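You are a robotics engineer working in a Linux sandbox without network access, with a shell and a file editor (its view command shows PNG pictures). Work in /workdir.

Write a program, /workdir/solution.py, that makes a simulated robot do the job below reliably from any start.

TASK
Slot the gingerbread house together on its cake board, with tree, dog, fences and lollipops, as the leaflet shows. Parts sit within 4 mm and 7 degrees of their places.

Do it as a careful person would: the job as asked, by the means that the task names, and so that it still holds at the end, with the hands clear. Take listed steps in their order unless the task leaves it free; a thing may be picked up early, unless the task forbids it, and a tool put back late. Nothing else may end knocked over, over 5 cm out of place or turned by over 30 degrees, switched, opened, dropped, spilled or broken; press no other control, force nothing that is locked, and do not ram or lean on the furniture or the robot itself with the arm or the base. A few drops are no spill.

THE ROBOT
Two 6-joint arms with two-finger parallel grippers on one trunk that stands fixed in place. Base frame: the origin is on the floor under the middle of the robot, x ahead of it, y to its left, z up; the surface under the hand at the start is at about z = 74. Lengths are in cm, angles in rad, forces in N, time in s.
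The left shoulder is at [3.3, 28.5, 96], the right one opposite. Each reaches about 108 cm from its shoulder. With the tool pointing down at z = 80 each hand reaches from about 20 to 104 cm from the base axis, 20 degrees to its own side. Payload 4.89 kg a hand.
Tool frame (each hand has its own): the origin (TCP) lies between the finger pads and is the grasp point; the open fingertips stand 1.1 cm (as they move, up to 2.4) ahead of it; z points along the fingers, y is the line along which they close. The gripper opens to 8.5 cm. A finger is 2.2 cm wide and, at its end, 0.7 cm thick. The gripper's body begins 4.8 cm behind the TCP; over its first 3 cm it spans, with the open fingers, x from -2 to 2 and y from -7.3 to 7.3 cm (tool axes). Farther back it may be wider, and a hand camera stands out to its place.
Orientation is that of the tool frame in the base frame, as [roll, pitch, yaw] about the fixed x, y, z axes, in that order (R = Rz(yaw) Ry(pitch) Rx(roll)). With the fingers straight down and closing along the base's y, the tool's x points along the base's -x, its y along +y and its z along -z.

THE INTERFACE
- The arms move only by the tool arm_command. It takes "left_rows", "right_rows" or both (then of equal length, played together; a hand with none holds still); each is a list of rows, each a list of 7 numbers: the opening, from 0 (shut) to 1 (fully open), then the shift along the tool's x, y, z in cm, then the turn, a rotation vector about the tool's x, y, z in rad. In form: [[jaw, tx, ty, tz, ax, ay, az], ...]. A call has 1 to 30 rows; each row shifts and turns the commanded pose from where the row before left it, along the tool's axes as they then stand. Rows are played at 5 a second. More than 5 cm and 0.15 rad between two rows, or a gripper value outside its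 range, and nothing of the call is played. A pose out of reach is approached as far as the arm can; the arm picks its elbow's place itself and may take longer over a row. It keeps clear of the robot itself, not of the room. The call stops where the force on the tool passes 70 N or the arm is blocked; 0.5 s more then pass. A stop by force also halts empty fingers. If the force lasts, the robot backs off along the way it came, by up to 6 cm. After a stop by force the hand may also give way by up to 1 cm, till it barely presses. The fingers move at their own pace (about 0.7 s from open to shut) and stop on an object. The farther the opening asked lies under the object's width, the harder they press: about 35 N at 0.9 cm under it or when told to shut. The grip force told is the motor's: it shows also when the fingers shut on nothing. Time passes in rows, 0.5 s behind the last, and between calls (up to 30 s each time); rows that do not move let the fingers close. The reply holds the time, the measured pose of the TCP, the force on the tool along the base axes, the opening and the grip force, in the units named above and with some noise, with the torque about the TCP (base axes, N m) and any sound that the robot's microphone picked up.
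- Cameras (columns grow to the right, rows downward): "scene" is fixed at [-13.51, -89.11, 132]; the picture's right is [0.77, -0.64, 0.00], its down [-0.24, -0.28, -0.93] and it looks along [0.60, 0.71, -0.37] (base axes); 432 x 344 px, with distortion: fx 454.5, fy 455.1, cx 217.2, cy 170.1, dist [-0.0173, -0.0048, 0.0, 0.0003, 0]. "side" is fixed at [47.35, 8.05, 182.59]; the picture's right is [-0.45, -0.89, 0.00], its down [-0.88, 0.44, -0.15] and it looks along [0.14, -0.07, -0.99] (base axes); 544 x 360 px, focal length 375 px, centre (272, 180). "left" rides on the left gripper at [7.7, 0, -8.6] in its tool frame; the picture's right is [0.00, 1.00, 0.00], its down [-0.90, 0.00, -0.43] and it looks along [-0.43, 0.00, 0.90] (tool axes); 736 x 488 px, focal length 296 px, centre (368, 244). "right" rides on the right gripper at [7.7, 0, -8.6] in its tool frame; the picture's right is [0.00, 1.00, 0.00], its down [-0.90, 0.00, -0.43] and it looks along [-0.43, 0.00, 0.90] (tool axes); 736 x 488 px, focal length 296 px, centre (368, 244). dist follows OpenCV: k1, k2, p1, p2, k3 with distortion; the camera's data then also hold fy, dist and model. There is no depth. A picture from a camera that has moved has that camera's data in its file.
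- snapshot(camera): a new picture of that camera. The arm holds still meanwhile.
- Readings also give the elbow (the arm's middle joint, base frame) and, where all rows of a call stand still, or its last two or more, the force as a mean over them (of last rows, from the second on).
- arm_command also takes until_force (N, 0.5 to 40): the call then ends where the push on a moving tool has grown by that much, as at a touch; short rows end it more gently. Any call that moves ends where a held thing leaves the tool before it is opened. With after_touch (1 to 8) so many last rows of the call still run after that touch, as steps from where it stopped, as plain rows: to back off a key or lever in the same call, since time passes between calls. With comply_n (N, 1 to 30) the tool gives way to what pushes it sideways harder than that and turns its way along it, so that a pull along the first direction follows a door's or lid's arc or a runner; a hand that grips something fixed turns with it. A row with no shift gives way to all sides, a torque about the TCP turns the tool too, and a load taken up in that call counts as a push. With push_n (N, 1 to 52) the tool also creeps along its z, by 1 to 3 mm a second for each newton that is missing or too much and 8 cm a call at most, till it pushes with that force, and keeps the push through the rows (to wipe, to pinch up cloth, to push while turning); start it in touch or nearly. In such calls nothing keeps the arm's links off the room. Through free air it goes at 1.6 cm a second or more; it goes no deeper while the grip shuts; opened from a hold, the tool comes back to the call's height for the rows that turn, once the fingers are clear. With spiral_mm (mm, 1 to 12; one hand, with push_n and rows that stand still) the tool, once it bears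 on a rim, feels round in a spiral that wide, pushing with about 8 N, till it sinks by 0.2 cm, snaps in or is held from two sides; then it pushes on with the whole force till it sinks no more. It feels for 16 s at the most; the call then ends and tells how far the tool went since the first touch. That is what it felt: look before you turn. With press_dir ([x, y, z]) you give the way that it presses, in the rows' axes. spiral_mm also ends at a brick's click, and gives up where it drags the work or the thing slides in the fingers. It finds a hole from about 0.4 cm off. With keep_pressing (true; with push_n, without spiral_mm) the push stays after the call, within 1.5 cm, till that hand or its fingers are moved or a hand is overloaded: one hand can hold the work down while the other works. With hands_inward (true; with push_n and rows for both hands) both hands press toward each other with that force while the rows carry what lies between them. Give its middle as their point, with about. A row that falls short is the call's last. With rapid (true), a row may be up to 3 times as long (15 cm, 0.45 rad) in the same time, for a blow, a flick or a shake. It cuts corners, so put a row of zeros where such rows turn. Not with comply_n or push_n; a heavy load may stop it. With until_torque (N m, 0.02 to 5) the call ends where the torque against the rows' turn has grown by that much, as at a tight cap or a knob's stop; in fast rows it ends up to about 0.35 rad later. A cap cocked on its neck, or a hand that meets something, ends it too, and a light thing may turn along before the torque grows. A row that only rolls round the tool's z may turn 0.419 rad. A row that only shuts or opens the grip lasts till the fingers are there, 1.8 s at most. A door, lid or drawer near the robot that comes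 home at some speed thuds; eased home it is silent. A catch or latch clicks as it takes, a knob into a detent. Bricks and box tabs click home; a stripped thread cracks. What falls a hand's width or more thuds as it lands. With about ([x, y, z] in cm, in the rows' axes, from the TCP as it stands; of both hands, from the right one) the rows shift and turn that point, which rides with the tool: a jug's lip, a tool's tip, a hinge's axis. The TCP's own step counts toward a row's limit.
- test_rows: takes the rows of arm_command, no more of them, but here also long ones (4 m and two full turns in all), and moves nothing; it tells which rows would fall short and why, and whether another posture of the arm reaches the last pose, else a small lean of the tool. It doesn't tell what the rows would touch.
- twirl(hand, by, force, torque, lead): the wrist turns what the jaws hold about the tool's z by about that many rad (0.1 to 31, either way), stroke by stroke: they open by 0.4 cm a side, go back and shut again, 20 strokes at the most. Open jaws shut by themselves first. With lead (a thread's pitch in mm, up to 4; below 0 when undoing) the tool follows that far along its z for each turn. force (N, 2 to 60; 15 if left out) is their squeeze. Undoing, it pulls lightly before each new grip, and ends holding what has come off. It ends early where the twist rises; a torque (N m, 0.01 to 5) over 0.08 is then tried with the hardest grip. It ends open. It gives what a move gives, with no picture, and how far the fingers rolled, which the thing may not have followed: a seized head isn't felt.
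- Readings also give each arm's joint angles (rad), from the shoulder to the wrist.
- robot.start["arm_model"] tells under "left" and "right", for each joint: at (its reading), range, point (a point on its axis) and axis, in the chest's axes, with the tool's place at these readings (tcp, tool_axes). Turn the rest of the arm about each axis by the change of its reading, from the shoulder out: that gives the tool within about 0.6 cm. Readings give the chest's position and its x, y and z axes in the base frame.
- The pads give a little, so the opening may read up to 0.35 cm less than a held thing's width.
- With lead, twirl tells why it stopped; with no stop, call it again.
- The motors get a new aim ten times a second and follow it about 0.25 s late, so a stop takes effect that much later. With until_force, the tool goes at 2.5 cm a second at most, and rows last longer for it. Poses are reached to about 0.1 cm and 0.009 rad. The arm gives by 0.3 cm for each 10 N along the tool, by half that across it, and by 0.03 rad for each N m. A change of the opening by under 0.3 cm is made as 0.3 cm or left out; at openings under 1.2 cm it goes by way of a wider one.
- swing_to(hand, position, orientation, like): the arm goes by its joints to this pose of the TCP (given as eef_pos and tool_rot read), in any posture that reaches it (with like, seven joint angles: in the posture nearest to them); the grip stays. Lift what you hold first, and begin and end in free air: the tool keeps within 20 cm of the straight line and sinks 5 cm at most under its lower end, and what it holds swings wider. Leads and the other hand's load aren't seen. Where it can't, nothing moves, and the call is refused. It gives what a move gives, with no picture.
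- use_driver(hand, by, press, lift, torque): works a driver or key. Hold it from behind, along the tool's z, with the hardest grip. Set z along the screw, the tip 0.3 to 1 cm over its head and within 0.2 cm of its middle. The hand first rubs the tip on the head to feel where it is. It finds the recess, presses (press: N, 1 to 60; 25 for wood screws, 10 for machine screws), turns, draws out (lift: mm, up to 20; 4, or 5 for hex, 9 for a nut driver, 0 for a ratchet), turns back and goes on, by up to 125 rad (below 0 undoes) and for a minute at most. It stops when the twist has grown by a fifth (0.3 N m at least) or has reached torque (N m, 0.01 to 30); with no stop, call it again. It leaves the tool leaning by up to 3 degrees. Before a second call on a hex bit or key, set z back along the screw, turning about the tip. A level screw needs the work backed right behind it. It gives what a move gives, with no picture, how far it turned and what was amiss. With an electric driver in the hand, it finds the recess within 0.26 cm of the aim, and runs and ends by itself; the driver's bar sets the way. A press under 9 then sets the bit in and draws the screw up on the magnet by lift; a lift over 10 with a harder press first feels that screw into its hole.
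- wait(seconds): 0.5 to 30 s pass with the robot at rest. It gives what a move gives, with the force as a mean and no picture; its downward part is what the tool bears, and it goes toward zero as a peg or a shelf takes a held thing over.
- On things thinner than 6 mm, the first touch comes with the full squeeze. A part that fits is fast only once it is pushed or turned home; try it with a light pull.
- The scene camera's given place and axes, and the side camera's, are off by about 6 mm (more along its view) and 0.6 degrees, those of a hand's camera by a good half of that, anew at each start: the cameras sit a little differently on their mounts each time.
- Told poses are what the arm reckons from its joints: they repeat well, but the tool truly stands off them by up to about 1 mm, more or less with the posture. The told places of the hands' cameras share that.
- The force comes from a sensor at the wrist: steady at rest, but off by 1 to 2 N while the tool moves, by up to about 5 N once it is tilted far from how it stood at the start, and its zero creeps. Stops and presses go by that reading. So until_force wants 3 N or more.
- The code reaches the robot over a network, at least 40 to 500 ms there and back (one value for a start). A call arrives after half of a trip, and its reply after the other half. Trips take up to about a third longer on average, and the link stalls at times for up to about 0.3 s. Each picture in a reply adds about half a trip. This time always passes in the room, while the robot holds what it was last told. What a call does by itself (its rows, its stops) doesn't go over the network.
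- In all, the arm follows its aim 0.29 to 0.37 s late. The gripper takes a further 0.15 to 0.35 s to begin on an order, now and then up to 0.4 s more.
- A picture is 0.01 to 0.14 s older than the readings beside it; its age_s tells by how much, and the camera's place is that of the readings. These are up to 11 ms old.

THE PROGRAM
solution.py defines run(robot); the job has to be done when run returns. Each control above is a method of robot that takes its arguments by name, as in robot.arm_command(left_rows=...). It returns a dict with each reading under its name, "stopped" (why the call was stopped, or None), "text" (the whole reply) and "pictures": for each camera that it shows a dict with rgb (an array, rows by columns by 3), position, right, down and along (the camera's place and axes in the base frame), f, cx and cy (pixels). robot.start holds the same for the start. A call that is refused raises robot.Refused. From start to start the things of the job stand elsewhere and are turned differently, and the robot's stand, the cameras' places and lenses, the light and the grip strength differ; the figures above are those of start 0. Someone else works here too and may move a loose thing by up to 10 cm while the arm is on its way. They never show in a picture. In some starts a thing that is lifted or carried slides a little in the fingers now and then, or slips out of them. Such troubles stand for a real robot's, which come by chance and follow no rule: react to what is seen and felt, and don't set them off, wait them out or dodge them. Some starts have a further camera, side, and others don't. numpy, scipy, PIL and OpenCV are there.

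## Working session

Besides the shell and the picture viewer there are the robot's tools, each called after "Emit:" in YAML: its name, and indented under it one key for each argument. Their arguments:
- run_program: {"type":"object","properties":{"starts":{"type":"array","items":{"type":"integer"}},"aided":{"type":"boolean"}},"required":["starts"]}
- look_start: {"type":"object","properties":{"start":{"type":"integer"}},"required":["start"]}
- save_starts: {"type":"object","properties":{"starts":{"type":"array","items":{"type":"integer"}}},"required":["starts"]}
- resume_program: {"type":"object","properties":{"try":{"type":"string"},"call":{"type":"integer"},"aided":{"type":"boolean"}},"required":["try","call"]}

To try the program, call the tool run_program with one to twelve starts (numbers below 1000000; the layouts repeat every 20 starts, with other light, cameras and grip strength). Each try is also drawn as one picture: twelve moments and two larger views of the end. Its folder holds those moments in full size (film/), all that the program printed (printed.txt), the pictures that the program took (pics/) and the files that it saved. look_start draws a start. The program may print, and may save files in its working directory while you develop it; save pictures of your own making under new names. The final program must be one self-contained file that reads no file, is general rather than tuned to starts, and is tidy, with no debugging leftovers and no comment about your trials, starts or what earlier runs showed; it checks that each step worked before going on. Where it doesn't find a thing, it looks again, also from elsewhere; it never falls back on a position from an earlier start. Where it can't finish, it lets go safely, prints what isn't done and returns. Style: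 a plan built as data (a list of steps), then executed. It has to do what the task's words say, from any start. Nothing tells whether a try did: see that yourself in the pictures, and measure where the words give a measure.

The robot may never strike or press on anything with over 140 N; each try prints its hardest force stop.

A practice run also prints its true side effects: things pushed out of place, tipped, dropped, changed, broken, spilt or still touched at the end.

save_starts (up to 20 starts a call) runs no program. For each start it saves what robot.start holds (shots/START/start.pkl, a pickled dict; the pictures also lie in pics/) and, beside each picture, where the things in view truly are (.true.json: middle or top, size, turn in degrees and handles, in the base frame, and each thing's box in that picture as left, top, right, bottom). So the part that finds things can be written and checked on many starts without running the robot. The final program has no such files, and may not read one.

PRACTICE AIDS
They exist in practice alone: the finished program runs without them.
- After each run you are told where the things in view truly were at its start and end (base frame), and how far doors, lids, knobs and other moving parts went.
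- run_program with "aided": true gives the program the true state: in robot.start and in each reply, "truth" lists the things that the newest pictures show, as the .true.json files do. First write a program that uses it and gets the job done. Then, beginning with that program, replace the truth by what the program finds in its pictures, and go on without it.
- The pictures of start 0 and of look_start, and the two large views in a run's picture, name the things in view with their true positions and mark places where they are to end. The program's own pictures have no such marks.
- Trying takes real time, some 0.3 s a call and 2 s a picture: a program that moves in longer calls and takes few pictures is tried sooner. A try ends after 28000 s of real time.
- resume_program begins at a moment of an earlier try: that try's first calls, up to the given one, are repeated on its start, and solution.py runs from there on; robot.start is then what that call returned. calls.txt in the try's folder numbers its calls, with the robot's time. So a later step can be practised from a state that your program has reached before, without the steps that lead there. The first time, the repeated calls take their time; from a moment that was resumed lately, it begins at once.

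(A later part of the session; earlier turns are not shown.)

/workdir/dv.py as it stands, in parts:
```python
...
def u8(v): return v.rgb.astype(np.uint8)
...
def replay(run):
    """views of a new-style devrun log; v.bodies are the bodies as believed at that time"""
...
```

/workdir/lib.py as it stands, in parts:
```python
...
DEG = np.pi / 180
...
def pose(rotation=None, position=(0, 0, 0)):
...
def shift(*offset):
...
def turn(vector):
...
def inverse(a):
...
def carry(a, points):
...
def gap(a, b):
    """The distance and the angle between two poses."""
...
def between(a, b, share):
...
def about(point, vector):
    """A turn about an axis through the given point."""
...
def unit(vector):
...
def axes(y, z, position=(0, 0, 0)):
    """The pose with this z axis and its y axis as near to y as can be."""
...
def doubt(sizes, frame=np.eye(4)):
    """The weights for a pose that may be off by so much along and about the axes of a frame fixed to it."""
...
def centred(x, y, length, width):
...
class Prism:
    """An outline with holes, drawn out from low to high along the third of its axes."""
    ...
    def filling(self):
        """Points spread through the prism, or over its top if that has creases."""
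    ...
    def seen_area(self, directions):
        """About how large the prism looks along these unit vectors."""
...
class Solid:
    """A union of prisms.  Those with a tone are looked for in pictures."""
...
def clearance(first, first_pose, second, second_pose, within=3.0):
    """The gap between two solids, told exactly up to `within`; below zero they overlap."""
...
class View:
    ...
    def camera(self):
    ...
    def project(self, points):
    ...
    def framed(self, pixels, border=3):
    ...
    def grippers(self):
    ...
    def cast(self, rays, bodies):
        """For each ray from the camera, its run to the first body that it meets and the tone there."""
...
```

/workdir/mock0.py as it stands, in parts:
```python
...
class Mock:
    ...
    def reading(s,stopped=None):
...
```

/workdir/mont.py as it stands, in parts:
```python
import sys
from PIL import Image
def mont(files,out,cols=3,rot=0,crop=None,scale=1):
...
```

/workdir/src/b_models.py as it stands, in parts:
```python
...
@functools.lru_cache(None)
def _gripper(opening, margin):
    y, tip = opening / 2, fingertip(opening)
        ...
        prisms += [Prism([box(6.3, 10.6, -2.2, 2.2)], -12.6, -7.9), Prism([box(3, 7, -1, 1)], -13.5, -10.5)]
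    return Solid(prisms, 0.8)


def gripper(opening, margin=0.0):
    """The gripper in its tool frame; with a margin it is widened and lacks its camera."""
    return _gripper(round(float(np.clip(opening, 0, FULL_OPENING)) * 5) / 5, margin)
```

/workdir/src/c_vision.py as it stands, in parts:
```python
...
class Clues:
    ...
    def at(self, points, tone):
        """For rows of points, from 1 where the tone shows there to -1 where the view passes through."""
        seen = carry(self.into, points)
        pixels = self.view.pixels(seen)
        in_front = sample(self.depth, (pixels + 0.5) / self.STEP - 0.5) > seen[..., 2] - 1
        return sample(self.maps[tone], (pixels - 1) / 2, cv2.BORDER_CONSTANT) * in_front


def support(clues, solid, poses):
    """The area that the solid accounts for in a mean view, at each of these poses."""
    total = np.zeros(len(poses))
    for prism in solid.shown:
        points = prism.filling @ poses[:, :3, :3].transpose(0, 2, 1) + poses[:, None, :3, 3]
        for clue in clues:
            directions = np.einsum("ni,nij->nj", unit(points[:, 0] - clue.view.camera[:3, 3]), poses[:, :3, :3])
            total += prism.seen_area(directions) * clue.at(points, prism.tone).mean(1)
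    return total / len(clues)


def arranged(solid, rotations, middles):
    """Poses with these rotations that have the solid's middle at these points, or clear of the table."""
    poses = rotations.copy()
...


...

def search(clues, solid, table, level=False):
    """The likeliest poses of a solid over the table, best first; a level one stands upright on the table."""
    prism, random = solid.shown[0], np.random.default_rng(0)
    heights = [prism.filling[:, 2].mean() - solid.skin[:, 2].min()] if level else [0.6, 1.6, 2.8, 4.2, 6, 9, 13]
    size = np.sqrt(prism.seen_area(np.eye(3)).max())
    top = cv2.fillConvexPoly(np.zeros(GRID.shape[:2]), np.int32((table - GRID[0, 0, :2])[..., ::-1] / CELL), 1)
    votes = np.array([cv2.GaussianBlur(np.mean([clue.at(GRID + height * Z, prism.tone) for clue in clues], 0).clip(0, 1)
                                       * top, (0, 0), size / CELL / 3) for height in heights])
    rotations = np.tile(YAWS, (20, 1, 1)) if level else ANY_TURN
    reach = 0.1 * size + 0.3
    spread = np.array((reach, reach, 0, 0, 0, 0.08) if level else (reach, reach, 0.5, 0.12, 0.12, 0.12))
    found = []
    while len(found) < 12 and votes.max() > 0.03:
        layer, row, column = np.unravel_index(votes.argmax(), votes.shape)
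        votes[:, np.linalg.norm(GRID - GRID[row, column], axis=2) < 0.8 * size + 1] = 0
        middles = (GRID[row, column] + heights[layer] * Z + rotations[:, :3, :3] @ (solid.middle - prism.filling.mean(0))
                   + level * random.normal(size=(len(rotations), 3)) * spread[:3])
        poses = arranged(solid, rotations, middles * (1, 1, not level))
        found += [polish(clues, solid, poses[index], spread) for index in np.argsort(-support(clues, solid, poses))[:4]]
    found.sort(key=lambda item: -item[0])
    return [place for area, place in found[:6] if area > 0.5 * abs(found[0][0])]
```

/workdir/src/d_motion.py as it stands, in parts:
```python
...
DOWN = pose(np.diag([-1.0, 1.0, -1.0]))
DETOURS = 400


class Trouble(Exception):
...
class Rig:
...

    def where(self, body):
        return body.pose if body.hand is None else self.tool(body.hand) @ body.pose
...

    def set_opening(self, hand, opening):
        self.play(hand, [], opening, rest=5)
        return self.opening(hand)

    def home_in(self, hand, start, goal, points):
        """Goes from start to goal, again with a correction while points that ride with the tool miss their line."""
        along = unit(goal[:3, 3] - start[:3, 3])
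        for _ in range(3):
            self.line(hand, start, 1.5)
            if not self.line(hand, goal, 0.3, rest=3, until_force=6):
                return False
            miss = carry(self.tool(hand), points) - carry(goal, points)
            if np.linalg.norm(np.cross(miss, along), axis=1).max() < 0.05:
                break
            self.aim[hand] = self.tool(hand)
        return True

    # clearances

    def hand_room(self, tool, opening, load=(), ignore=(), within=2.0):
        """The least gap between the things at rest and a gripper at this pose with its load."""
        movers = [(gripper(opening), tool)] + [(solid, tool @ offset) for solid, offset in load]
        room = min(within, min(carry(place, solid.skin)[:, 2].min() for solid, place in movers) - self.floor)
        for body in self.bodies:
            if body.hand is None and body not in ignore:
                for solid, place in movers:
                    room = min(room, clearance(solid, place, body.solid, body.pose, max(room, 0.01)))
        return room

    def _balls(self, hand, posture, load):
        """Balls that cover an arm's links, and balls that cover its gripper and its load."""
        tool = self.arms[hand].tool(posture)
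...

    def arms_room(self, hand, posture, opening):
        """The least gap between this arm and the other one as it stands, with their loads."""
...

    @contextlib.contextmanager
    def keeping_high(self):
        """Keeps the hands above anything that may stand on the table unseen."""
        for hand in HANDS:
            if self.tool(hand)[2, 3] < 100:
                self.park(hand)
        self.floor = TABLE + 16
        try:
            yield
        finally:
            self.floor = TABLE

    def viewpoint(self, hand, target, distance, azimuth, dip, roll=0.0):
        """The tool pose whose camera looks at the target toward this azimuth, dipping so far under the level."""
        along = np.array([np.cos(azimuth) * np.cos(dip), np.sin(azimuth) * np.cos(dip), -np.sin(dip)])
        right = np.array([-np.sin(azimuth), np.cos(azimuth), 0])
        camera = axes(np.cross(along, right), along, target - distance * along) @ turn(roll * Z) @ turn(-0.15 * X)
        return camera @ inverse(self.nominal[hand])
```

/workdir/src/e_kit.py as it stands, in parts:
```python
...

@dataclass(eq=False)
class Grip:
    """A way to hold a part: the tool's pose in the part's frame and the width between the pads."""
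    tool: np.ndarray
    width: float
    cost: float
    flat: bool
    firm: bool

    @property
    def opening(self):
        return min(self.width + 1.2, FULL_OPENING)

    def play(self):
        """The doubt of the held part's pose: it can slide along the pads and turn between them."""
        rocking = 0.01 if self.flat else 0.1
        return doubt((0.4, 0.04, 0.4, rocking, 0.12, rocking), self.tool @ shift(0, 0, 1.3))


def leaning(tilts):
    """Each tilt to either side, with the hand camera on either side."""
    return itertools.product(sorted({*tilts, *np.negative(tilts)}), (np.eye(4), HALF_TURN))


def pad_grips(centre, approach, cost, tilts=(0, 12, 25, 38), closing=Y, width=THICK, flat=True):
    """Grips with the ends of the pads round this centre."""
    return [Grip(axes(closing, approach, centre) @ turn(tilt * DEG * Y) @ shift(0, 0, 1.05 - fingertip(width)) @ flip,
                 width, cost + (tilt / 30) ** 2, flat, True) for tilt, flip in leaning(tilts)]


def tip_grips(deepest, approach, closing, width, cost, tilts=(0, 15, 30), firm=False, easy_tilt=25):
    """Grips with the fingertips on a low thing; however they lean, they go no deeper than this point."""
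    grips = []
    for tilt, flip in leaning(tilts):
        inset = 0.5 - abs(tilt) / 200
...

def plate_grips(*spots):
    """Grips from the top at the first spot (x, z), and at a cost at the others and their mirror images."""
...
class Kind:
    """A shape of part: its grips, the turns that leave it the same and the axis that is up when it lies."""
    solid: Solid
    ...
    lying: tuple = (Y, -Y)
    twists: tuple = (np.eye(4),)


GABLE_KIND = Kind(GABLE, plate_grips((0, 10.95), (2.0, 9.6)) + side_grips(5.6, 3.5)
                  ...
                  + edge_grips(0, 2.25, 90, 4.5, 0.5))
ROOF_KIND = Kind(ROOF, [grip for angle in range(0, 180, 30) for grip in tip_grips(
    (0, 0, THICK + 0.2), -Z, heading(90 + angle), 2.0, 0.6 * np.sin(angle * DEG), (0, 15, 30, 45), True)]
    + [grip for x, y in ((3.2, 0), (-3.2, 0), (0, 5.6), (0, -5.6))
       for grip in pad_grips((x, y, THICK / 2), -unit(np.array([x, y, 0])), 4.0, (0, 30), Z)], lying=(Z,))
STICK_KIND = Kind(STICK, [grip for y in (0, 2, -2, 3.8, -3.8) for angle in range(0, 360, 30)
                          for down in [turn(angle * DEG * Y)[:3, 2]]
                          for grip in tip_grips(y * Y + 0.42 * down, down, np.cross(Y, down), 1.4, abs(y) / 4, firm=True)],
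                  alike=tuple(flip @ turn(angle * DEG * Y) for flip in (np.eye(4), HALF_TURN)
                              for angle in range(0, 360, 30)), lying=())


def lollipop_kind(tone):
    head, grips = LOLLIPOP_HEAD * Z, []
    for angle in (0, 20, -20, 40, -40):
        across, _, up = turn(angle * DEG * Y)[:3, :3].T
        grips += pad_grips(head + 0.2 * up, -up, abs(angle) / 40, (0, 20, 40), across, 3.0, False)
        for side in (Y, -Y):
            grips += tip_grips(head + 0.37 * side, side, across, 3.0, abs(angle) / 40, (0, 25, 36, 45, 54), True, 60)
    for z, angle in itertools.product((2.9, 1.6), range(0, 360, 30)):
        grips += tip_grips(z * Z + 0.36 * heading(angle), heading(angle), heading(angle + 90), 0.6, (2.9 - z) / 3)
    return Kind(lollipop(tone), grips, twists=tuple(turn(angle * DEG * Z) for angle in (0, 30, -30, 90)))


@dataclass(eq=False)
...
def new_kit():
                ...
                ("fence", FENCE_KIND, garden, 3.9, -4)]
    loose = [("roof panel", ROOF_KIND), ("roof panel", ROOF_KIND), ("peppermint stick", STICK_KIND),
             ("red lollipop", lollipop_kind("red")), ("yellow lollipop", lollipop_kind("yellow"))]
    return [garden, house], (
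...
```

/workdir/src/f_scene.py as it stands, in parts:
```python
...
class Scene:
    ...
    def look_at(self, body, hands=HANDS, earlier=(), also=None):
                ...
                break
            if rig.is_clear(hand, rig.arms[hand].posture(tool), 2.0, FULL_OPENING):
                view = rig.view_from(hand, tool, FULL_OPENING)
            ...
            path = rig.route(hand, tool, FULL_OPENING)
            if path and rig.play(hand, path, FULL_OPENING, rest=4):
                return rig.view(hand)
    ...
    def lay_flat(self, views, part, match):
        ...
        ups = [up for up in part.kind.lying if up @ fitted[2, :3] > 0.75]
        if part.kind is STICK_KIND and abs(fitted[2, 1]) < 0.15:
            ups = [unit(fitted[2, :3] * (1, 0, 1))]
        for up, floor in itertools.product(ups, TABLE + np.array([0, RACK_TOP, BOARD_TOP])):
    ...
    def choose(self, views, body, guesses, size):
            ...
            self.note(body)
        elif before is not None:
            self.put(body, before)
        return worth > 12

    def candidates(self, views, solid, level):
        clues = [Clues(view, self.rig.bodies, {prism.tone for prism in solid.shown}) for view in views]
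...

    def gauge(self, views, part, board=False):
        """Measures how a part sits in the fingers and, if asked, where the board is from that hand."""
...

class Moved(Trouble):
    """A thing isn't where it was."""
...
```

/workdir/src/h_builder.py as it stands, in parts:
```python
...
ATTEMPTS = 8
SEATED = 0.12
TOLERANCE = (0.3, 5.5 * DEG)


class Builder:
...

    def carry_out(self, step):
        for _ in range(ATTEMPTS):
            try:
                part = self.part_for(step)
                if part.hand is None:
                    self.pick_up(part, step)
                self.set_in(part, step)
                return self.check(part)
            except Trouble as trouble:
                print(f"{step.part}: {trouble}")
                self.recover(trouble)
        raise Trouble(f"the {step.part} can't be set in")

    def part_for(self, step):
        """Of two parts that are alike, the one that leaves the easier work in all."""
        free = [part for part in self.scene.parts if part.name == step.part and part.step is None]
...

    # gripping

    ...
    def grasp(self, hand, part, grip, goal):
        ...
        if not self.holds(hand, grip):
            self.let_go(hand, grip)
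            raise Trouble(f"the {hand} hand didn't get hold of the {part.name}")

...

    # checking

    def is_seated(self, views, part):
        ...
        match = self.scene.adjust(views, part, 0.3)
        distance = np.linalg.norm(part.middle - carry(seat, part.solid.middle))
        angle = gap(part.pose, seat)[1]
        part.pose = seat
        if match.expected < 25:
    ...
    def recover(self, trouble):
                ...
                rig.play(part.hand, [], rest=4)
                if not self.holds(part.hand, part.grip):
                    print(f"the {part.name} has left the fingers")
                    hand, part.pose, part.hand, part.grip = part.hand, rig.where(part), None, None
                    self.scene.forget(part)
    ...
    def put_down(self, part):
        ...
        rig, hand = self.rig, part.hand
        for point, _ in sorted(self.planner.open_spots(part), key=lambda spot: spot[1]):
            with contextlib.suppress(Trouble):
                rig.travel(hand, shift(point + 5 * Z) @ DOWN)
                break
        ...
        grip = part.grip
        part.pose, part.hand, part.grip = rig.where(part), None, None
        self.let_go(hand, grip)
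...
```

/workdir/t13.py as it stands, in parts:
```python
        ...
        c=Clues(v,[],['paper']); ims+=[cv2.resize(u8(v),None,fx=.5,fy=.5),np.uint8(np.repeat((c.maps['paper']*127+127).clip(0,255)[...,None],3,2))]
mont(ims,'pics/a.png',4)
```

Emit:
run_program:
  starts: [5,8]
  aided: true

```text
start 5: the program ran to its end; ended at 1282 s after 547 calls; force stops 0; side effects: gingerhouse lolly broken; picture: runs/017_start5/film.png
truly, at the start (base frame, cm): cake board middle [63.6, 2.4, 75.3], turned 176.0 degrees; window gable middle [77.7, 27.3, 81.1], turned -91.0 degrees; door gable middle [72.7, 27.4, 81.1], turned -91.0 degrees; gingerbread wall middle [62.7, 27.5, 78.0], turned -91.0 degrees; gingerbread wall middle [67.7, 27.4, 78.0], turned -91.0 degrees; roof panel middle [47.8, 26.7, 75.3], turned -58.0 degrees; roof panel middle [44.6, -32.8, 75.3], turned -156.0 degrees; peppermint stick middle [79.6, -21.8, 74.7], turned -5.0 degrees; forked tree half middle [69.5, -21.6, 78.7], turned -90.0 degrees; pointed tree half middle [69.5, -29.4, 79.2], turned -90.0 degrees; gingerbread dog middle [65.5, -25.3, 77.8], turned -90.0 degrees; gingerbread fence middle [61.5, -21.6, 76.7], turned -90.0 degrees; gingerbread fence middle [61.5, -29.4, 76.7], turned -90.0 degrees; red lollipop middle [44.6, -16.0, 74.5], turned 9.0 degrees; yellow lollipop middle [54.2, -29.5, 74.5], turned -14.0 degrees; biscuit rack middle [70.2, 27.4, 75.0], turned -91.0 degrees
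truly, at the end (base frame, cm): cake board middle [63.6, 2.4, 75.3], turned 176.0 degrees; window gable middle [77.7, 27.3, 81.1], turned -91.0 degrees; door gable middle [72.7, 27.4, 81.1], turned -91.0 degrees; gingerbread wall middle [62.7, 27.5, 78.0], turned -91.0 degrees; gingerbread wall middle [67.6, 27.4, 78.0], turned -91.0 degrees; roof panel middle [47.8, 26.7, 75.3], turned -58.0 degrees; roof panel middle [44.6, -32.8, 75.3], turned -156.0 degrees; peppermint stick middle [79.6, -21.8, 74.7], turned -6.0 degrees; forked tree half middle [69.6, -21.6, 78.7], turned -90.0 degrees; pointed tree half middle [69.6, -29.4, 79.2], turned -90.0 degrees; gingerbread dog middle [65.6, -25.3, 77.8], turned -90.0 degrees; gingerbread fence middle [61.6, -21.6, 76.8], turned -90.0 degrees; gingerbread fence middle [61.6, -29.4, 76.8], turned -90.0 degrees; red lollipop middle [44.6, -16.0, 74.5], turned 9.0 degrees; yellow lollipop middle [54.2, -29.5, 74.5], turned -14.0 degrees; biscuit rack middle [65.6, -25.5, 75.0], turned -90.0 degrees
door g l |0.62: 3 4 6 6 0 2 4 6 || g5.7 W-0.6 -0.09:4.2 0.03:4.8 0.19:5.1 0.36:4.9 g5.1 |0.60: 6 6 6 6 6 6 6 6
window l |0.62: 0 2 4 6 0 2 4 6 |0.60: 6 6 6 6 6 6 6 6
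wall r |0.62: 0 3 5 5 0 2 5 5 || g4.8 W-1.1 -0.01:3.3 0.02:4.7 0.15:4.7 0.35:4.5 g5.8 |0.60: 6 6 6 6 6 6 6 6
wall l |0.62: 0 2 4 0 2 5 0 2 |0.60: 5 0 3 5 0 2 5 0
forked r |0.62: 0 2 5 6 5 6 6 6 || g5.7 W-0.9 0.01:4.8 0.05:5.6 0.19:5.5 0.34:5.7 g6.1 |0.60: 5 6 5 6 6 6 6 6
pointe r |0.62: 0 2 4 5 6 5 6 6 |0.60: 6 6 6 6 5 6 6 6
dog r |0.62: 6 0 3 5 6 6 0 2 |0.60: 4 4 6 6 6 6 6 6
fence l |0.62: 3 5 0 2 4 0 3 5 |0.60: 0 3 5 0 4 4 0 3
fence r |0.62: 1 2 4 0 2 4 0 2 |0.60: 4 0 3 5 1 2 4 0
roof p l |1.95: 2(2.04) 1(2.04) 3(1.99) |1.90: 3(1.99) 4(1.99) 4(1.99) |1.85: 5(1.99) 4(1.99) 4(1.99)
roof p r |1.95: 2(2.04) 2(1.99) 1(2.04) |1.90: 3(1.99) 3(1.99) 4(1.99) |1.85: 4(1.99) 4(1.99) 5(1.99)
pepper r |1.35: 1(1.4) 1(1.4) 1(1.4) |1.30: 2(1.37) 3(1.37) 2(1.4) |1.25: 3(1.37) 4(1.37) 4(1.37)
red lo l |2.95: 1(2.97) 1(2.97) 0(3.0) |2.90: 2(2.97) 1(2.97) 1(2.97) |2.85: 2(2.91) 2(2.91) 0(2.83)
yellow lollipop skip list index out of range

start 8: the program ran to its end; ended at 1225 s after 526 calls; force stops 0; side effects: none; picture: runs/017_start8/film.png
truly, at the start (base frame, cm): cake board middle [65.5, 0.8, 75.3], turned 18.0 degrees; window gable middle [74.0, 28.1, 81.1], turned -115.0 degrees; door gable middle [69.4, 30.2, 81.1], turned -115.0 degrees; gingerbread wall middle [60.4, 34.4, 78.0], turned -115.0 degrees; gingerbread wall middle [64.9, 32.3, 78.0], turned -115.0 degrees; roof panel middle [46.8, 30.0, 75.3], turned -14.0 degrees; roof panel middle [43.3, -22.8, 75.3], turned 1.0 degrees; peppermint stick middle [73.5, -34.7, 76.3], turned 90.0 degrees; forked tree half middle [66.1, -29.6, 78.7], turned -89.0 degrees; pointed tree half middle [66.2, -37.4, 79.2], turned -89.0 degrees; gingerbread dog middle [62.2, -33.4, 77.8], turned -89.0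 degrees; gingerbread fence middle [58.1, -29.7, 76.7], turned -89.0 degrees; gingerbread fence middle [58.3, -37.5, 76.7], turned -89.0 degrees; red lollipop middle [45.7, -34.3, 74.5], turned -67.0 degrees; yellow lollipop middle [78.0, -23.5, 74.5], turned -33.0 degrees; biscuit rack middle [62.2, -33.6, 75.0], turned -89.0 degrees
truly, at the end (base frame, cm): cake board middle [65.5, 0.8, 75.3], turned 18.0 degrees; window gable middle [74.0, 28.1, 81.1], turned -115.0 degrees; door gable middle [69.4, 30.2, 81.1], turned -115.0 degrees; gingerbread wall middle [60.3, 34.3, 78.0], turned -115.0 degrees; gingerbread wall middle [64.9, 32.3, 78.0], turned -115.0 degrees; roof panel middle [46.8, 30.1, 75.3], turned -14.0 degrees; roof panel middle [43.3, -22.7, 75.3], turned 1.0 degrees; peppermint stick middle [73.8, -34.5, 76.2], turned 93.0 degrees; forked tree half middle [66.0, -29.6, 78.7], turned -89.0 degrees; pointed tree half middle [66.2, -37.4, 79.2], turned -89.0 degrees; gingerbread dog middle [62.1, -33.3, 77.8], turned -88.0 degrees; gingerbread fence middle [58.1, -29.8, 76.8], turned -88.0 degrees; gingerbread fence middle [58.2, -37.5, 76.8], turned -89.0 degrees; red lollipop middle [45.8, -34.3, 74.5], turned -66.0 degrees; yellow lollipop middle [78.0, -23.5, 74.5], turned -33.0 degrees; biscuit rack middle [62.1, -33.6, 75.0], turned -89.0 degrees
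door g l |0.62: 2 3 4 4 4 4 4 4 || g3.9 W-1.1 -0.02:4.0 0.13:4.3 0.26:4.4 0.36:4.4 g4.3 |0.60: 4 4 4 4 5 5 4 4
window l |0.62: 4 4 4 4 4 5 4 4 |0.60: 5 4 4 4 4 4 4 4
wall r |0.62: 2 4 3 4 4 4 4 4 || g4.4 W-0.5 0.06:3.7 0.20:4.0 0.35:3.9 0.48:3.9 g4.0 |0.60: 4 4 4 4 4 4 4 4
wall l |0.62: 4 0 1 3 4 0 1 3 |0.60: 4 4 5 25(0.64)
forked r |0.62: 4 4 4 4 4 4 4 4 || g3.6 W-0.8 0.07:4.1 0.20:4.0 0.35:3.8 0.50:4.0 g4.3 |0.60: 4 4 4 4 4 4 4 4
pointe r |0.62: 4 4 4 4 5 4 4 4 |0.60: 4 4 4 4 4 4 4 4
dog r |0.62: 4 4 4 4 4 4 4 4 |0.60: 4 4 4 4 5 4 4 4
fence r |0.62: 4 0 2 3 5 0 2 3 |0.60: 4 4 6 0 2 4 4 4
fence r |0.62: 0 2 3 4 0 2 3 4 |0.60: 4 5 24(0.64)
roof p r |1.95: 2(2.03) 3(2.03) 3(2.03) |1.90: 4(2.03) 4(2.03) 3(2.03) |1.85: 3(2.03) 3(2.03) 4(2.03)
roof p l |1.95: 2(2.03) 2(2.03) 3(2.03) |1.90: 3(2.03) 3(2.03) 3(2.03) |1.85: 3(2.03) 3(2.03) 3(2.03)
pepper r |1.35: 1(1.36) 0(1.36) 0(1.36) |1.30: 2(1.36) 1(1.36) 2(1.36) |1.25: 3(1.36) 3(1.33) 3(1.33)
red lo r |2.95: 0(2.96) 0(2.99) 0(2.99) |2.90: 1(2.96) 1(2.96) 2(2.96) |2.85: 2(2.93) 0(2.93) 0(2.87)
yellow lollipop skip list index out of range
```

```bash
cd /workdir && python3 - <<'E'
from dv import *
V,M=replay('013_start0')
# closest views of the board
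best=[]
for k in range(10,60):
    v=V[k]; B=v.all.get(0)
    if B is None: continue
    for name,p in (('slot',(6,-1.2,0)),('fence',(-5,-8.2,0)),('hole',(1.6,-7.8,0))):
        q=carry(B.pose,p); px=v.project(q); d=np.linalg.norm(q-v.camera[:3,3])
        run,_=v.cast((q-v.camera[:3,3])[None],[b for b in v.bodies if b is not B]+v.grippers())
        if v.framed(px,40) and run[0]>.97: best.append((name,d,k,px))
ims=[]
for name in ('slot','fence','hole'):
    for n,d,k,px in sorted([b for b in best if b[0]==name],key=lambda b:b[1])[:2]:
        x,y=px.astype(int); print(n,k,round(d,1)); ims.append(cv2.resize(u8(V[k])[y-35:y+35,x-40:x+40],None,fx=5,fy=5,interpolation=cv2.INTER_CUBIC))
V,M=replay('015_start4')
for k in (3,5,7,9):
    v=V[k]; px=v.project(np.array([57.5,-36.2,74.7])); x,y=px.astype(int); print(k,px)
    if v.framed(px,45): ims.append(cv2.resize(u8(v)[y-44:y+44,x-50:x+50],None,fx=4,fy=4,interpolation=cv2.INTER_CUBIC))
mont(ims,'pics/a.png',4)
E
```

```text
slot 24 23.0
slot 23 23.0
fence 25 22.9
fence 38 22.9
hole 23 17.4
hole 36 17.4
3 [ 121.222 -183.187]
5 [ 268.152 -107.661]
7 [280.038 119.962]
9 [298.791 238.373]
```

View /workdir/pics/a.png

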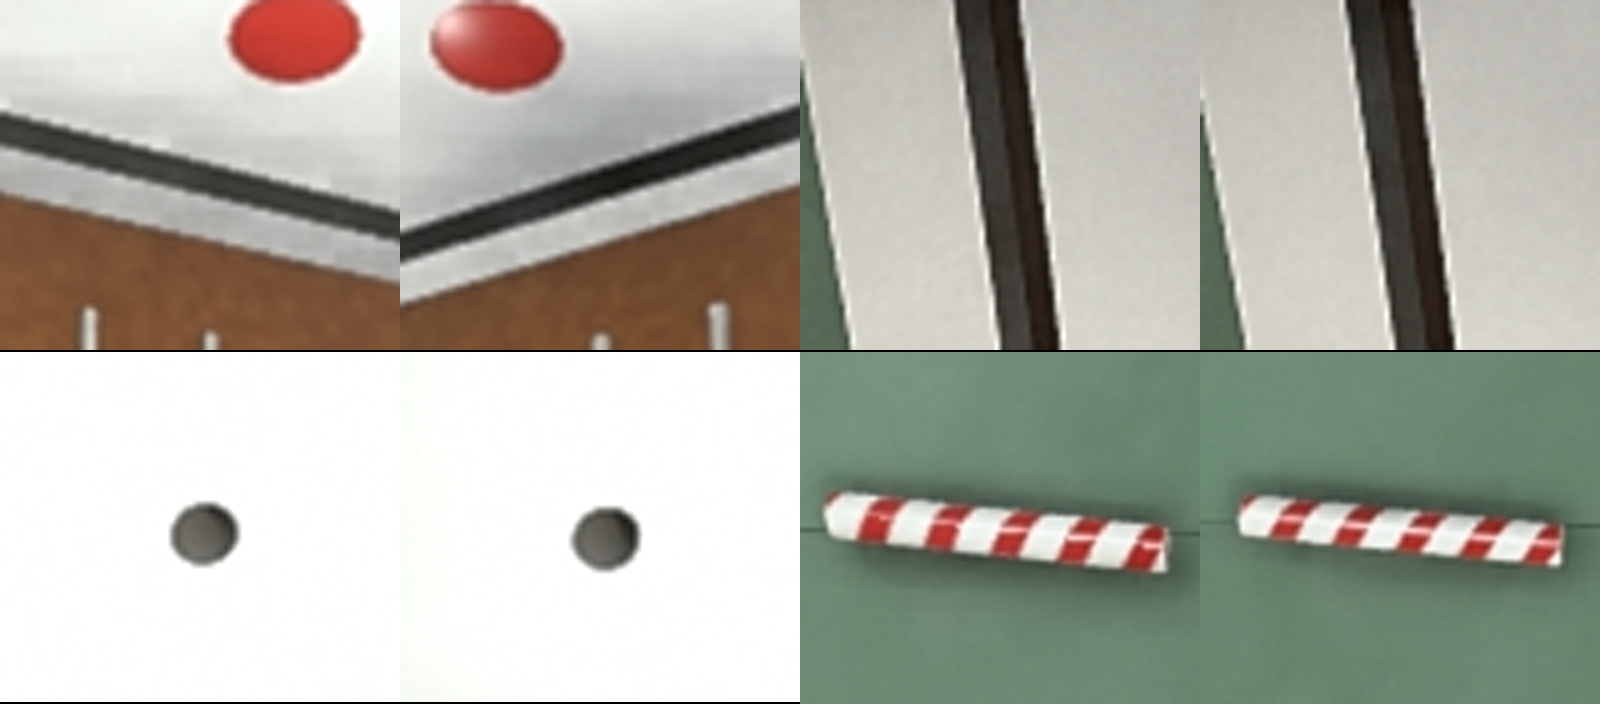

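```bash
cd /workdir && python3 - <<'E'
import re
def sub(f,a,b,n=1):
    s=open(f).read(); assert s.count(a)>=1,(f,a); open(f,'w').write(s.replace(a,b) if n==0 else s.replace(a,b,n))
def between_(f,a,b,new):
    s=open(f).read(); i=s.index(a); j=s.index(b,i) if b else len(s); open(f,'w').write(s[:i]+new+s[j:])
f='src/b_models.py'
sub(f,'def _gripper(opening, margin):','def _gripper(opening, margin, filled):')
sub(f,'''    return Solid(prisms, 0.8)


def gripper(opening, margin=0.0):
    """The gripper in its tool frame; with a margin it is widened and lacks its camera."""
    return _gripper(round(float(np.clip(opening, 0, FULL_OPENING)) * 5) / 5, margin)''','''    if filled:
        prisms += [Prism([centred(0, 0, 2.2, opening + 1)], -6.5, fingertip(0))]
    return Solid(prisms, 0.8)


def gripper(opening, margin=0.0, filled=False):
    """The gripper in its tool frame.

    With a margin it is widened and lacks its camera; filled, it takes in what the fingers sweep as they shut.
    """
    return _gripper(round(float(np.clip(opening, 0, FULL_OPENING)) * 5) / 5, margin, filled)''')

f='src/c_vision.py'
between_(f,'def search(clues',None,'''def search(clues, solid, table, level=False):
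    """The likeliest poses of a solid over the table, best first; a level one stands upright on the table."""
    prism, random = solid.shown[0], np.random.default_rng(0)
    heights = [prism.filling[:, 2].mean() - solid.skin[:, 2].min()] if level else [0.6, 1.6, 2.8, 4.2, 6, 9, 13]
    size = np.sqrt(prism.seen_area(np.eye(3)).max())
    top = cv2.fillConvexPoly(np.zeros(GRID.shape[:2]), np.int32((table - GRID[0, 0, :2])[..., ::-1] / CELL), 1)
    votes = np.array([cv2.GaussianBlur(evidence(clues, GRID + height * Z, prism.tone).clip(0, 1) * top,
                                       (0, 0), size / CELL / 3) for height in heights])
    rotations = np.tile(YAWS, (20, 1, 1)) if level else ANY_TURN
    reach = 0.1 * size + 0.3
    spread = np.array((reach, reach, 0, 0, 0, 0.08) if level else (reach, reach, 0.5, 0.12, 0.12, 0.12))
    found = []
    while len(found) < 12 and votes.max() > 0.03:
        layer, row, column = np.unravel_index(votes.argmax(), votes.shape)
        votes[:, np.linalg.norm(GRID - GRID[row, column], axis=2) < 0.8 * size + 1] = 0
        middles = (GRID[row, column] + heights[layer] * Z + rotations[:, :3, :3] @ (solid.middle - prism.filling.mean(0))
                   + level * random.normal(size=(len(rotations), 3)) * spread[:3])
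        poses = arranged(solid, rotations, middles * (1, 1, not level))
        found += [polish(clues, solid, poses[index], spread) for index in np.argsort(-support(clues, solid, poses))[:4]]
    found.sort(key=lambda item: -item[0])
    return [place for area, place in found[:8] if area > 0.5 * abs(found[0][0])]
''')
sub(f,'''        in_front = sample(self.depth, (pixels + 0.5) / self.STEP - 0.5) > seen[..., 2] - 1
        return sample(self.maps[tone], (pixels - 1) / 2, cv2.BORDER_CONSTANT) * in_front
''','''        in_sight = (sample(self.depth, (pixels + 0.5) / self.STEP - 0.5) > seen[..., 2] - 1) & self.view.framed(pixels, 0)
        return sample(self.maps[tone], (pixels - 1) / 2) * in_sight, in_sight


def evidence(clues, points, tone):
    """What the views that have these points in sight say of the tone there, on the whole."""
    values, sights = np.sum([clue.at(points, tone) for clue in clues], 0)
    return values / (sights + 2)
''')
sub(f,'''to -1 where the view passes through."""''','''to -1 where the view passes through, and if in sight."""''')
between_(f,'def support(clues','def arranged','''def support(clues, solid, poses):
    """The area that the solid accounts for in a mean view that has it in sight, at each of these poses."""
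    total, views = np.zeros((2, len(poses)))
    for prism, clue in itertools.product(solid.shown, clues):
        points = prism.filling @ poses[:, :3, :3].transpose(0, 2, 1) + poses[:, None, :3, 3]
        directions = np.einsum("ni,nij->nj", unit(points[:, 0] - clue.view.camera[:3, 3]), poses[:, :3, :3])
        values, sights = clue.at(points, prism.tone)
        total += prism.seen_area(directions) * values.mean(1)
        views += sights.mean(1) / len(solid.shown)
    return total / (views + 2)


''')

f='src/d_motion.py'
sub(f,'DETOURS = 400\n','DETOURS = 400\nROOM = 2.2\n')
sub(f,'''    def where(self, body):''','''    def grip_force(self, hand):
        return self.reading[f"{hand}_grasp_force"]

    def where(self, body):''')
between_(f,'    def set_opening','    def _balls','''    def set_opening(self, hand, opening):
        self.play(hand, [], opening, rest=5)

    def home_in(self, hand, goal, way, points):
        """Comes to a pose against `way`, again with a correction while points that ride with the tool miss their line.

        Returns the pose that has to be ordered for it.
        """
        order = goal
        for _ in range(4):
            self.line(hand, shift(0.5 * way) @ order, 1.0)
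            self.line(hand, order, 0.25, rest=4)
            miss = carry(self.tool(hand), points) - carry(goal, points)
            if np.linalg.norm(np.cross(miss, way), axis=1).max() < 0.03:
                break
            order = order @ between(np.eye(4), inverse(self.tool(hand)) @ goal, 0.8)
        return self.aim[hand]

    # clearances

    def hand_room(self, tool, shape, load=(), ignore=(), within=2.0):
        """The least gap between the things at rest and a gripper of this shape at this pose, with its load."""
        movers = [(shape, tool)] + [(solid, tool @ offset) for solid, offset in load]
        room = min(within, min(carry(place, solid.skin)[:, 2].min() for solid, place in movers) - self.floor)
        for body in self.bodies:
            if body.hand is None and body not in ignore:
                for solid, place in movers:
                    room = min(room, clearance(solid, place, body.solid, body.pose, max(room, 0.01)))
        return room

''')
between_(f,'    def arms_room','    @contextlib.contextmanager','''    def arms_room(self, hand, posture, shape):
        """The least gap between this arm and the other one as it stands, with their loads."""
        name = other(hand)
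        links, hands = self.links_room(hand, posture, self.arms[name].posture(self.tool(name), False))
        if hands < 3:
            tool = self.arms[hand].tool(posture)
            mine = [(shape, np.eye(4))] + self.load(hand)
            theirs = [(gripper(self.opening(name)), np.eye(4))] + self.load(name)
            hands = min(clearance(a, tool @ a_pose, b, self.tool(name) @ b_pose)
                        for a, a_pose in mine for b, b_pose in theirs)
        return min(links, hands)

    def is_clear(self, hand, posture, shape, room=ROOM):
        return (self.arms_room(hand, posture, shape) > room and self.arm_room(hand, posture) > min(room, 1.5)
                and self.hand_room(self.arms[hand].tool(posture), shape, self.load(hand), within=max(room, 0) + 0.1) > room)

    # paths

    def escape(self, hand, tool, opening, shape, ways):
        """The nearest pose on a straight, clear line from this one where a gripper of that shape has room all round."""
        arm, slim = self.arms[hand], gripper(opening)
        inward = unit((arm.base - tool[:3, 3]) * (1, 1, 0))
        least = min(self.hand_room(tool, slim, self.load(hand)), 0.6) - 0.3
        back = -tool[:3, 2]
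        for way in (*ways, *((Z, back) if self.held(hand) else (back, Z)), unit(Z + 0.5 * inward), unit(Z + 2 * inward)):
            for run in range(21):
                posture = arm.posture(shift(run * way) @ tool, run > 0)
                if posture is None or run and not self.is_clear(hand, posture, slim, least):
                    break
                if self.is_clear(hand, posture, shape):
                    return shift(run * way) @ tool
        return None

    def _stretch(self, hand, first, last):
        arm = self.arms[hand]
        distance, _ = gap(arm.tool(first), arm.tool(last))
        change = np.abs(last - first)
        count = int(max(distance / 2.5, np.linalg.norm([change[0] + change[5], change[3], change[4]]) / 0.1)) + 1
        return [first + (last - first) * (k + 1) / count for k in range(count)]

    def route(self, hand, goal, opening, ways=(), tries=0):
        """Tool poses through free air from near the hand to near the goal, or None; so many detours may be tried."""
        arm, shape = self.arms[hand], gripper(opening, filled=not self.held(hand))
        start = self.escape(hand, self.aim[hand], self.opening(hand),
                            gripper(max(opening, self.opening(hand)), filled=not self.held(hand)), ways)
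        end = None if start is None else self.escape(hand, goal, opening, shape, ways)
        if end is None:
            return None
        first, last = arm.posture(start, False), arm.posture(end, False)

        def through(stops):
            return [p for a, b in zip(stops, stops[1:]) if np.abs(a - b).max() > 1e-3 for p in self._stretch(hand, a, b)]

        def passable(*stops):
            postures = through(stops)
            return all(arm.tool(postures[k])[0, 3] > 25 and self.is_clear(hand, postures[k], shape, ROOM - 0.2)
                       for k in sorted(range(len(postures)), key=lambda k: (k % 4, k)))

        def raised(tool, height):
            for back in (0, 4, 10, 18):
                toward = unit((arm.base - tool[:3, 3]) * (1, 1, 0))
                posture = arm.posture(shift(max(height - tool[2, 3], 0) * Z + back * toward) @ tool)
                if posture is not None:
                    return posture

        low, home = min(start[2, 3], end[2, 3]), arm.posture(self.home(hand))
        plans = [[first, last]]
        plans += [[first, raised(start, low + rise), raised(end, low + rise), last] for rise in (3, 6, 10, 15, 21, 28)]
        plans += [[first, raised(start, height), home, raised(end, height), last] for height in (low + 6, 104, 112)]
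        for stops in itertools.chain(plans, arm.detours(first, last, passable, tries)):
            if all(stop is not None for stop in stops) and passable(*stops):
                return [start] + [arm.tool(posture) for posture in through(stops)[:-1]] + [end]
        return None

    def follow(self, hand, path, goal, opening=None):
        """Goes straight to a route's first pose, sets the fingers, takes the route and goes straight on to the goal."""
        if gap(self.aim[hand], path[0])[0] > 0.1 and not self.line(hand, path[0], 1.5):
            return False
        if gap(path[-1], goal)[0] < 0.1:
            return self.play(hand, path, opening, rest=4)
        return self.play(hand, path, opening, rest=1) and self.line(hand, goal, 1.5, rest=4)

    def home(self, hand):
        return shift(44, 40 if hand == "left" else -40, 104) @ DOWN

    def travel(self, hand, goal, opening=None, ways=()):
        """Takes the hand to a pose; the other arm, if it is empty, makes way where it has to.

        Close to things it moves in straight lines, along one of the `ways` if it may be.
        """
        name, width = other(hand), opening or self.opening(hand)
        posture = self.arms[hand].posture(goal)
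        if posture is None:
            raise Trouble(f"the {hand} hand can't reach where it has to go")
        free = self.held(name) or self.arms_room(hand, posture, gripper(width)) > ROOM
        path = self.route(hand, goal, width, ways) if free else None
        if path is None:
            if not self.held(name):
                self.park(name)
            path = self.route(hand, goal, width, ways, DETOURS)
        if path is None:
            raise Trouble(f"the {hand} hand finds no clear way")
        if not self.follow(hand, path, goal, opening):
            raise Trouble(f"the {hand} hand didn't get there: {self.reading['stopped'] or 'it fell short'}")

    def park(self, hand):
        if max(gap(self.aim[hand], self.home(hand))) < 0.01:
            return True
        path = self.route(hand, self.home(hand), self.opening(hand), tries=DETOURS)
        return bool(path) and self.follow(hand, path, self.home(hand))

    def make_way(self, hand, tools, opening):
        """Parks the other arm if this one would come too near it at one of the tool poses."""
        postures = [self.arms[hand].posture(tool, False) for tool in tools]
        if min(self.arms_room(hand, posture, gripper(opening)) for posture in postures) < 2 and not self.park(other(hand)):
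            raise Trouble(f"the {other(hand)} arm can't make way")

''')

f='src/e_kit.py'
between_(f,'@dataclass(eq=False)\nclass Grip','def leaning','''@dataclass
class Pinch:
    """A width between the pads, how far under it the fingers are ordered and the force that this should give.

    The parts are soft and keep a dent, so the fingers are never told to shut on them.
    """
    width: float
    under: float
    force: float


FACES, KNOB, ROD, RIM = Pinch(THICK, 0.08, 3.6), Pinch(2.0, 0.18, 3.4), Pinch(1.4, 0.18, 3.0), Pinch(3.0, 0.1, 1.2)


@dataclass(eq=False)
class Grip:
    """A way to hold a part: the tool's pose in the part's frame.  A firm grip will do to set the part in."""
    tool: np.ndarray
    pinch: Pinch
    cost: float
    flat: bool
    firm: bool

    @property
    def opening(self):
        return min(self.pinch.width + 1.2, FULL_OPENING)

    def play(self):
        """The doubt of the held part's pose: it can slide along the pads and turn between them."""
        rocking = 0.01 if self.flat else 0.1
        return doubt((0.4, 0.04, 0.4, rocking, 0.12, rocking), self.tool @ shift(0, 0, 1.3))


''')
between_(f,'def pad_grips','def plate_grips','''def pad_grips(centre, approach, cost, tilts=(0, 12, 25, 38), closing=Y, pinch=FACES):
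    """Grips with the ends of the pads round this centre."""
    back = shift(0, 0, 1.05 - fingertip(pinch.width))
    return [Grip(axes(closing, approach, centre) @ turn(tilt * DEG * Y) @ back @ flip,
                 pinch, cost + (tilt / 30) ** 2, pinch is FACES, True) for tilt, flip in leaning(tilts)]


def tip_grips(deepest, approach, closing, pinch, cost, tilts=(0, 15, 30), firm=True, easy_tilt=25):
    """Grips with the fingertips on a low thing; however they lean, they go no deeper than this point."""
    grips = []
    for tilt, flip in leaning(tilts):
        inset = 0.5 - abs(tilt) / 200
        grips.append(Grip(axes(closing, approach, deepest) @ shift(0, 0, -inset * np.sin(abs(tilt) * DEG))
                          @ turn(tilt * DEG * Y) @ shift((1.1 - inset) * np.sign(tilt), 0, -fingertip(pinch.width))
                          @ flip, pinch, cost + (tilt / easy_tilt) ** 2, False, firm))
    return grips


def edge_grips(x, z, angle, width, cost=0.0):
    """Grips across two edges of a plate that lies on either face."""
    closing, pinch = np.cos(angle * DEG) * X + np.sin(angle * DEG) * Z, Pinch(width, 0.15, 2.5)
    return [grip for side in (1, -1)
            for grip in tip_grips((x, side * 0.22, z), side * Y, closing, pinch, 1.5 + cost, (0, 15), False)]


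''')
between_(f,'ROOF_KIND =','@dataclass(eq=False)\nclass Part','''ROOF_KIND = Kind(ROOF, [grip for angle in range(0, 180, 30) for grip in tip_grips(
    (0, 0, THICK + 0.2), -Z, heading(90 + angle), KNOB, 0.6 * np.sin(angle * DEG), (0, 15, 30, 45))]
    + [grip for x, y in ((3.2, 0), (-3.2, 0), (0, 5.6), (0, -5.6))
       for grip in pad_grips((x, y, THICK / 2), -unit(np.array([x, y, 0])), 4.0, (0, 30), Z)], lying=(Z,))
ROLLS = [turn(angle * DEG * Y) for angle in range(0, 360, 30)]
STICK_KIND = Kind(STICK, [grip for y in (0, 2, -2, 3.8, -3.8) for roll in ROLLS
                          for grip in tip_grips(y * Y + 0.42 * roll[:3, 2], roll[:3, 2], roll[:3, 0], ROD, abs(y) / 4)],
                  alike=tuple(flip @ roll for flip in (np.eye(4), HALF_TURN) for roll in ROLLS),
                  lying=tuple(roll[:3, 2] for roll in ROLLS))


def lollipop_kind(tone):
    """A lollipop is held across its head, and the hand leans so that it can set upright what it took lying."""
    head, grips = LOLLIPOP_HEAD * Z, []
    for angle in (0, 20, -20, 40, -40):
        across, _, up = turn(angle * DEG * Y)[:3, :3].T
        grips += pad_grips(head + 0.2 * up, -up, abs(angle) / 40, (0, 20, 40), across, RIM)
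        for side in (Y, -Y):
            grips += tip_grips(head + 0.37 * side, side, across, RIM, abs(angle) / 40, (0, 25, 36, 45, 54), True, 60)
    return Kind(lollipop(tone), grips, twists=tuple(turn(angle * DEG * Z) for angle in (0, 30, -30, 90)))


''')
sub(f,'''    loose = [("roof panel", ROOF_KIND), ("roof panel", ROOF_KIND), ("peppermint stick", STICK_KIND),
             ("red lollipop", lollipop_kind("red")), ("yellow lollipop", lollipop_kind("yellow"))]''','''    loose = [("roof panel", ROOF_KIND), ("roof panel", ROOF_KIND), ("red lollipop", lollipop_kind("red")),
             ("yellow lollipop", lollipop_kind("yellow")), ("peppermint stick", STICK_KIND)]''')

f='src/f_scene.py'
sub(f,'if rig.is_clear(hand, rig.arms[hand].posture(tool), 2.0, FULL_OPENING):','if rig.is_clear(hand, rig.arms[hand].posture(tool), gripper(FULL_OPENING, filled=True)):')
sub(f,'if path and rig.play(hand, path, FULL_OPENING, rest=4):','if path and rig.follow(hand, path, tool, FULL_OPENING):')
sub(f,'''        elif before is not None:
            self.put(body, before)
''','''        elif before is not None:
            self.put(body, before)
        elif isinstance(body, Part):
            body.pose = None
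''')
between_(f,'    def gauge','class Moved','''    def shows(self, view, part):
        """Whether the part's colour shows in the view where the part is taken to be."""
        prism = part.solid.shown[0]
        points = carry(view.where(part), prism.filling)
        pixels = view.project(points)
        run, _ = view.cast(points - view.camera[:3, 3], view.grippers())
        seen = likeness(sample(view.shade, pixels[None]), prism.tone)[0, (run > 0.97) & view.framed(pixels)]
        return len(seen) == 0 or seen.mean() > 0.2

    def gauge(self, views, part, board=False):
        """Measures how a part sits in the fingers and, if asked, where the board is from that hand."""
        loose = {view: ARM_PLAY / 4 for view in views if view.hand != part.hand}
        if board and self.has_moved(views, self.board, 0.8):
            raise Moved(self.board)
        before, results = part.pose, []
        for slip in SLIPS:
            part.pose = slip @ before
            match = fit(views, {part: part.grip.play()}, self.rig.bodies, (12, 8, 4, 2))[part]
            results.append((match.found * match.share * (0.85 if results else 1), match.share, part.pose))
            if results[0][1] > 0.6:
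                break
        _, share, part.pose = max(results, key=lambda result: result[0])
        if share < 0.4:
            part.pose = before
            raise Trouble(f"the {part.name} can't be made out in the fingers")
        if board:
            before = self.board.pose
            free = {part: part.grip.play(), self.board: doubt((0.2, 0.2, 0.1, 0.001, 0.001, 0.02))}
            fit(views, free, self.rig.bodies, (6, 3, 2), loose)
            self.put(self.board, self.board.pose, before)
        part.grip = replace(part.grip, tool=inverse(part.pose))


SLIPS = [shift(x, 0, z) @ about(1.3 * Z, angle * DEG * Y) for angle in (0, 12, -12, 26, -26)
         for x, z in ((0, 0), (0, 0.9), (0, -0.9), (0.9, 0), (-0.9, 0))]


''')
E
cat > src/g_planner.py <<'E'


# ----------------------------------------------------- choosing the grips

HAND_OVER_COST = 5.0
RELAY_COST = 2.0
LIFT = 2.5 * Z


@dataclass(eq=False)
class Step:
    """A step of the leaflet: a part, its seat on the board, and how far from there and which way it first touches."""
    part: str
    seat: np.ndarray
    entry: float
    way: tuple = (0, 0, 1)


@dataclass(eq=False)
class Stance:
    """A hand on a part.  If the part rests at a place, `lift` takes it clear of there."""
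    hand: str
    grip: Grip
    cost: float = 0.0
    place: np.ndarray = None
    lift: np.ndarray = None
    crowding: float = None
    opening: float = None

    @property
    def tool(self):
        return self.place @ self.grip.tool


def tightness(room, least):
    """What it costs to work with so little room."""
    return np.inf if room < least else 4 * max(0.6 - room, 0)


def hand_overs(chain):
    return [(a, b) for a, b in zip(chain, chain[1:]) if a.hand != b.hand and len(chain) < 4]


class Planner:
    """Chooses the hands and grips that take a part from where it is to its seat."""

    def __init__(self, scene):
        self.scene, self.rig = scene, scene.rig
        self.failures = []

    def stances(self, grips, places, lift, hands=HANDS):
        """The stances within reach, cheapest first.  Those like one that has failed cost more."""
        options = []
        for grip, place in itertools.product(grips, places):
            tool = place @ grip.tool
            for hand in hands if tool[2, 2] < -0.3 else ():
                strain = self.rig.arms[hand].strain(tool, tool @ BACK, shift(lift) @ tool)
                if strain < np.inf:
                    strain += sum(1.5 for failed in self.failures if failed.hand == hand
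                                  and max(np.divide(gap(failed.tool, tool), (3, 0.3))) < 1)
                    options.append(Stance(hand, grip, grip.cost + strain + 3 * (1 + tool[2, 2]), place, lift))
        return sorted(options, key=lambda stance: stance.cost)

    def crowding(self, part, stance):
        """What it costs that the hand has little room at a stance, on its way there and with the part lifted."""
        if stance.place is not None and stance.crowding is None:
            grip, tool, options = stance.grip, stance.tool, []
            for opening, cost in ((grip.opening, 0), (grip.pinch.width + 0.6, 1.0)):
                sweep = [(between(tool, tool @ BACK, share), opening) for share in (0, 0.4, 1)]
                sweep += [(shift(share * stance.lift) @ tool, grip.pinch.width) for share in (0, 0.4, 1)]
                room = 0.6
                for place, width in sweep:
                    room = min(room, self.rig.hand_room(place, gripper(width), (), [part], 0.6)) if room > 0 else room
                fits = room > 0 and clearance(gripper(opening), grip.tool, part.solid, np.eye(4), 0.3) > 0.05
                options.append((cost + tightness(room, 0.04) if fits else np.inf, opening))
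                if options[0][0] < 1 or room < -0.35:
                    break
            stance.crowding, stance.opening = min(options)
            if stance.crowding < np.inf and self.rig.arm_room(stance.hand, self.rig.arms[stance.hand].posture(tool)) < 1:
                stance.crowding = np.inf
        return stance.crowding or 0.0

    def way_out(self, part):
        """The least lift that takes a part at rest clear of what is around it."""
        up = part.pose[:3, 2] if part.pose[2, 2] > 0.75 and part.kind is not STICK_KIND else Z
        for height in (2.5, 4, 6, 9):
            lifted = shift(height * up) @ part.pose
            if all(clearance(part.solid, lifted, body.solid, body.pose, 0.6) > 0.5
                   for body in self.rig.bodies if body.hand is None and body is not part):
                return height * up
        return 4 * up

    def way_in(self, step):
        return self.scene.board.pose[:3, :3] @ step.way

    def chain(self, part, step):
        """The cost and the stances of the best way from where a part is to its seat.

        Of two or three stances, the part is handed over where the hand changes.
        Of four, it is laid on the table at the second and taken up at the third.
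        """
        grips = part.kind.grips
        if part.hand:
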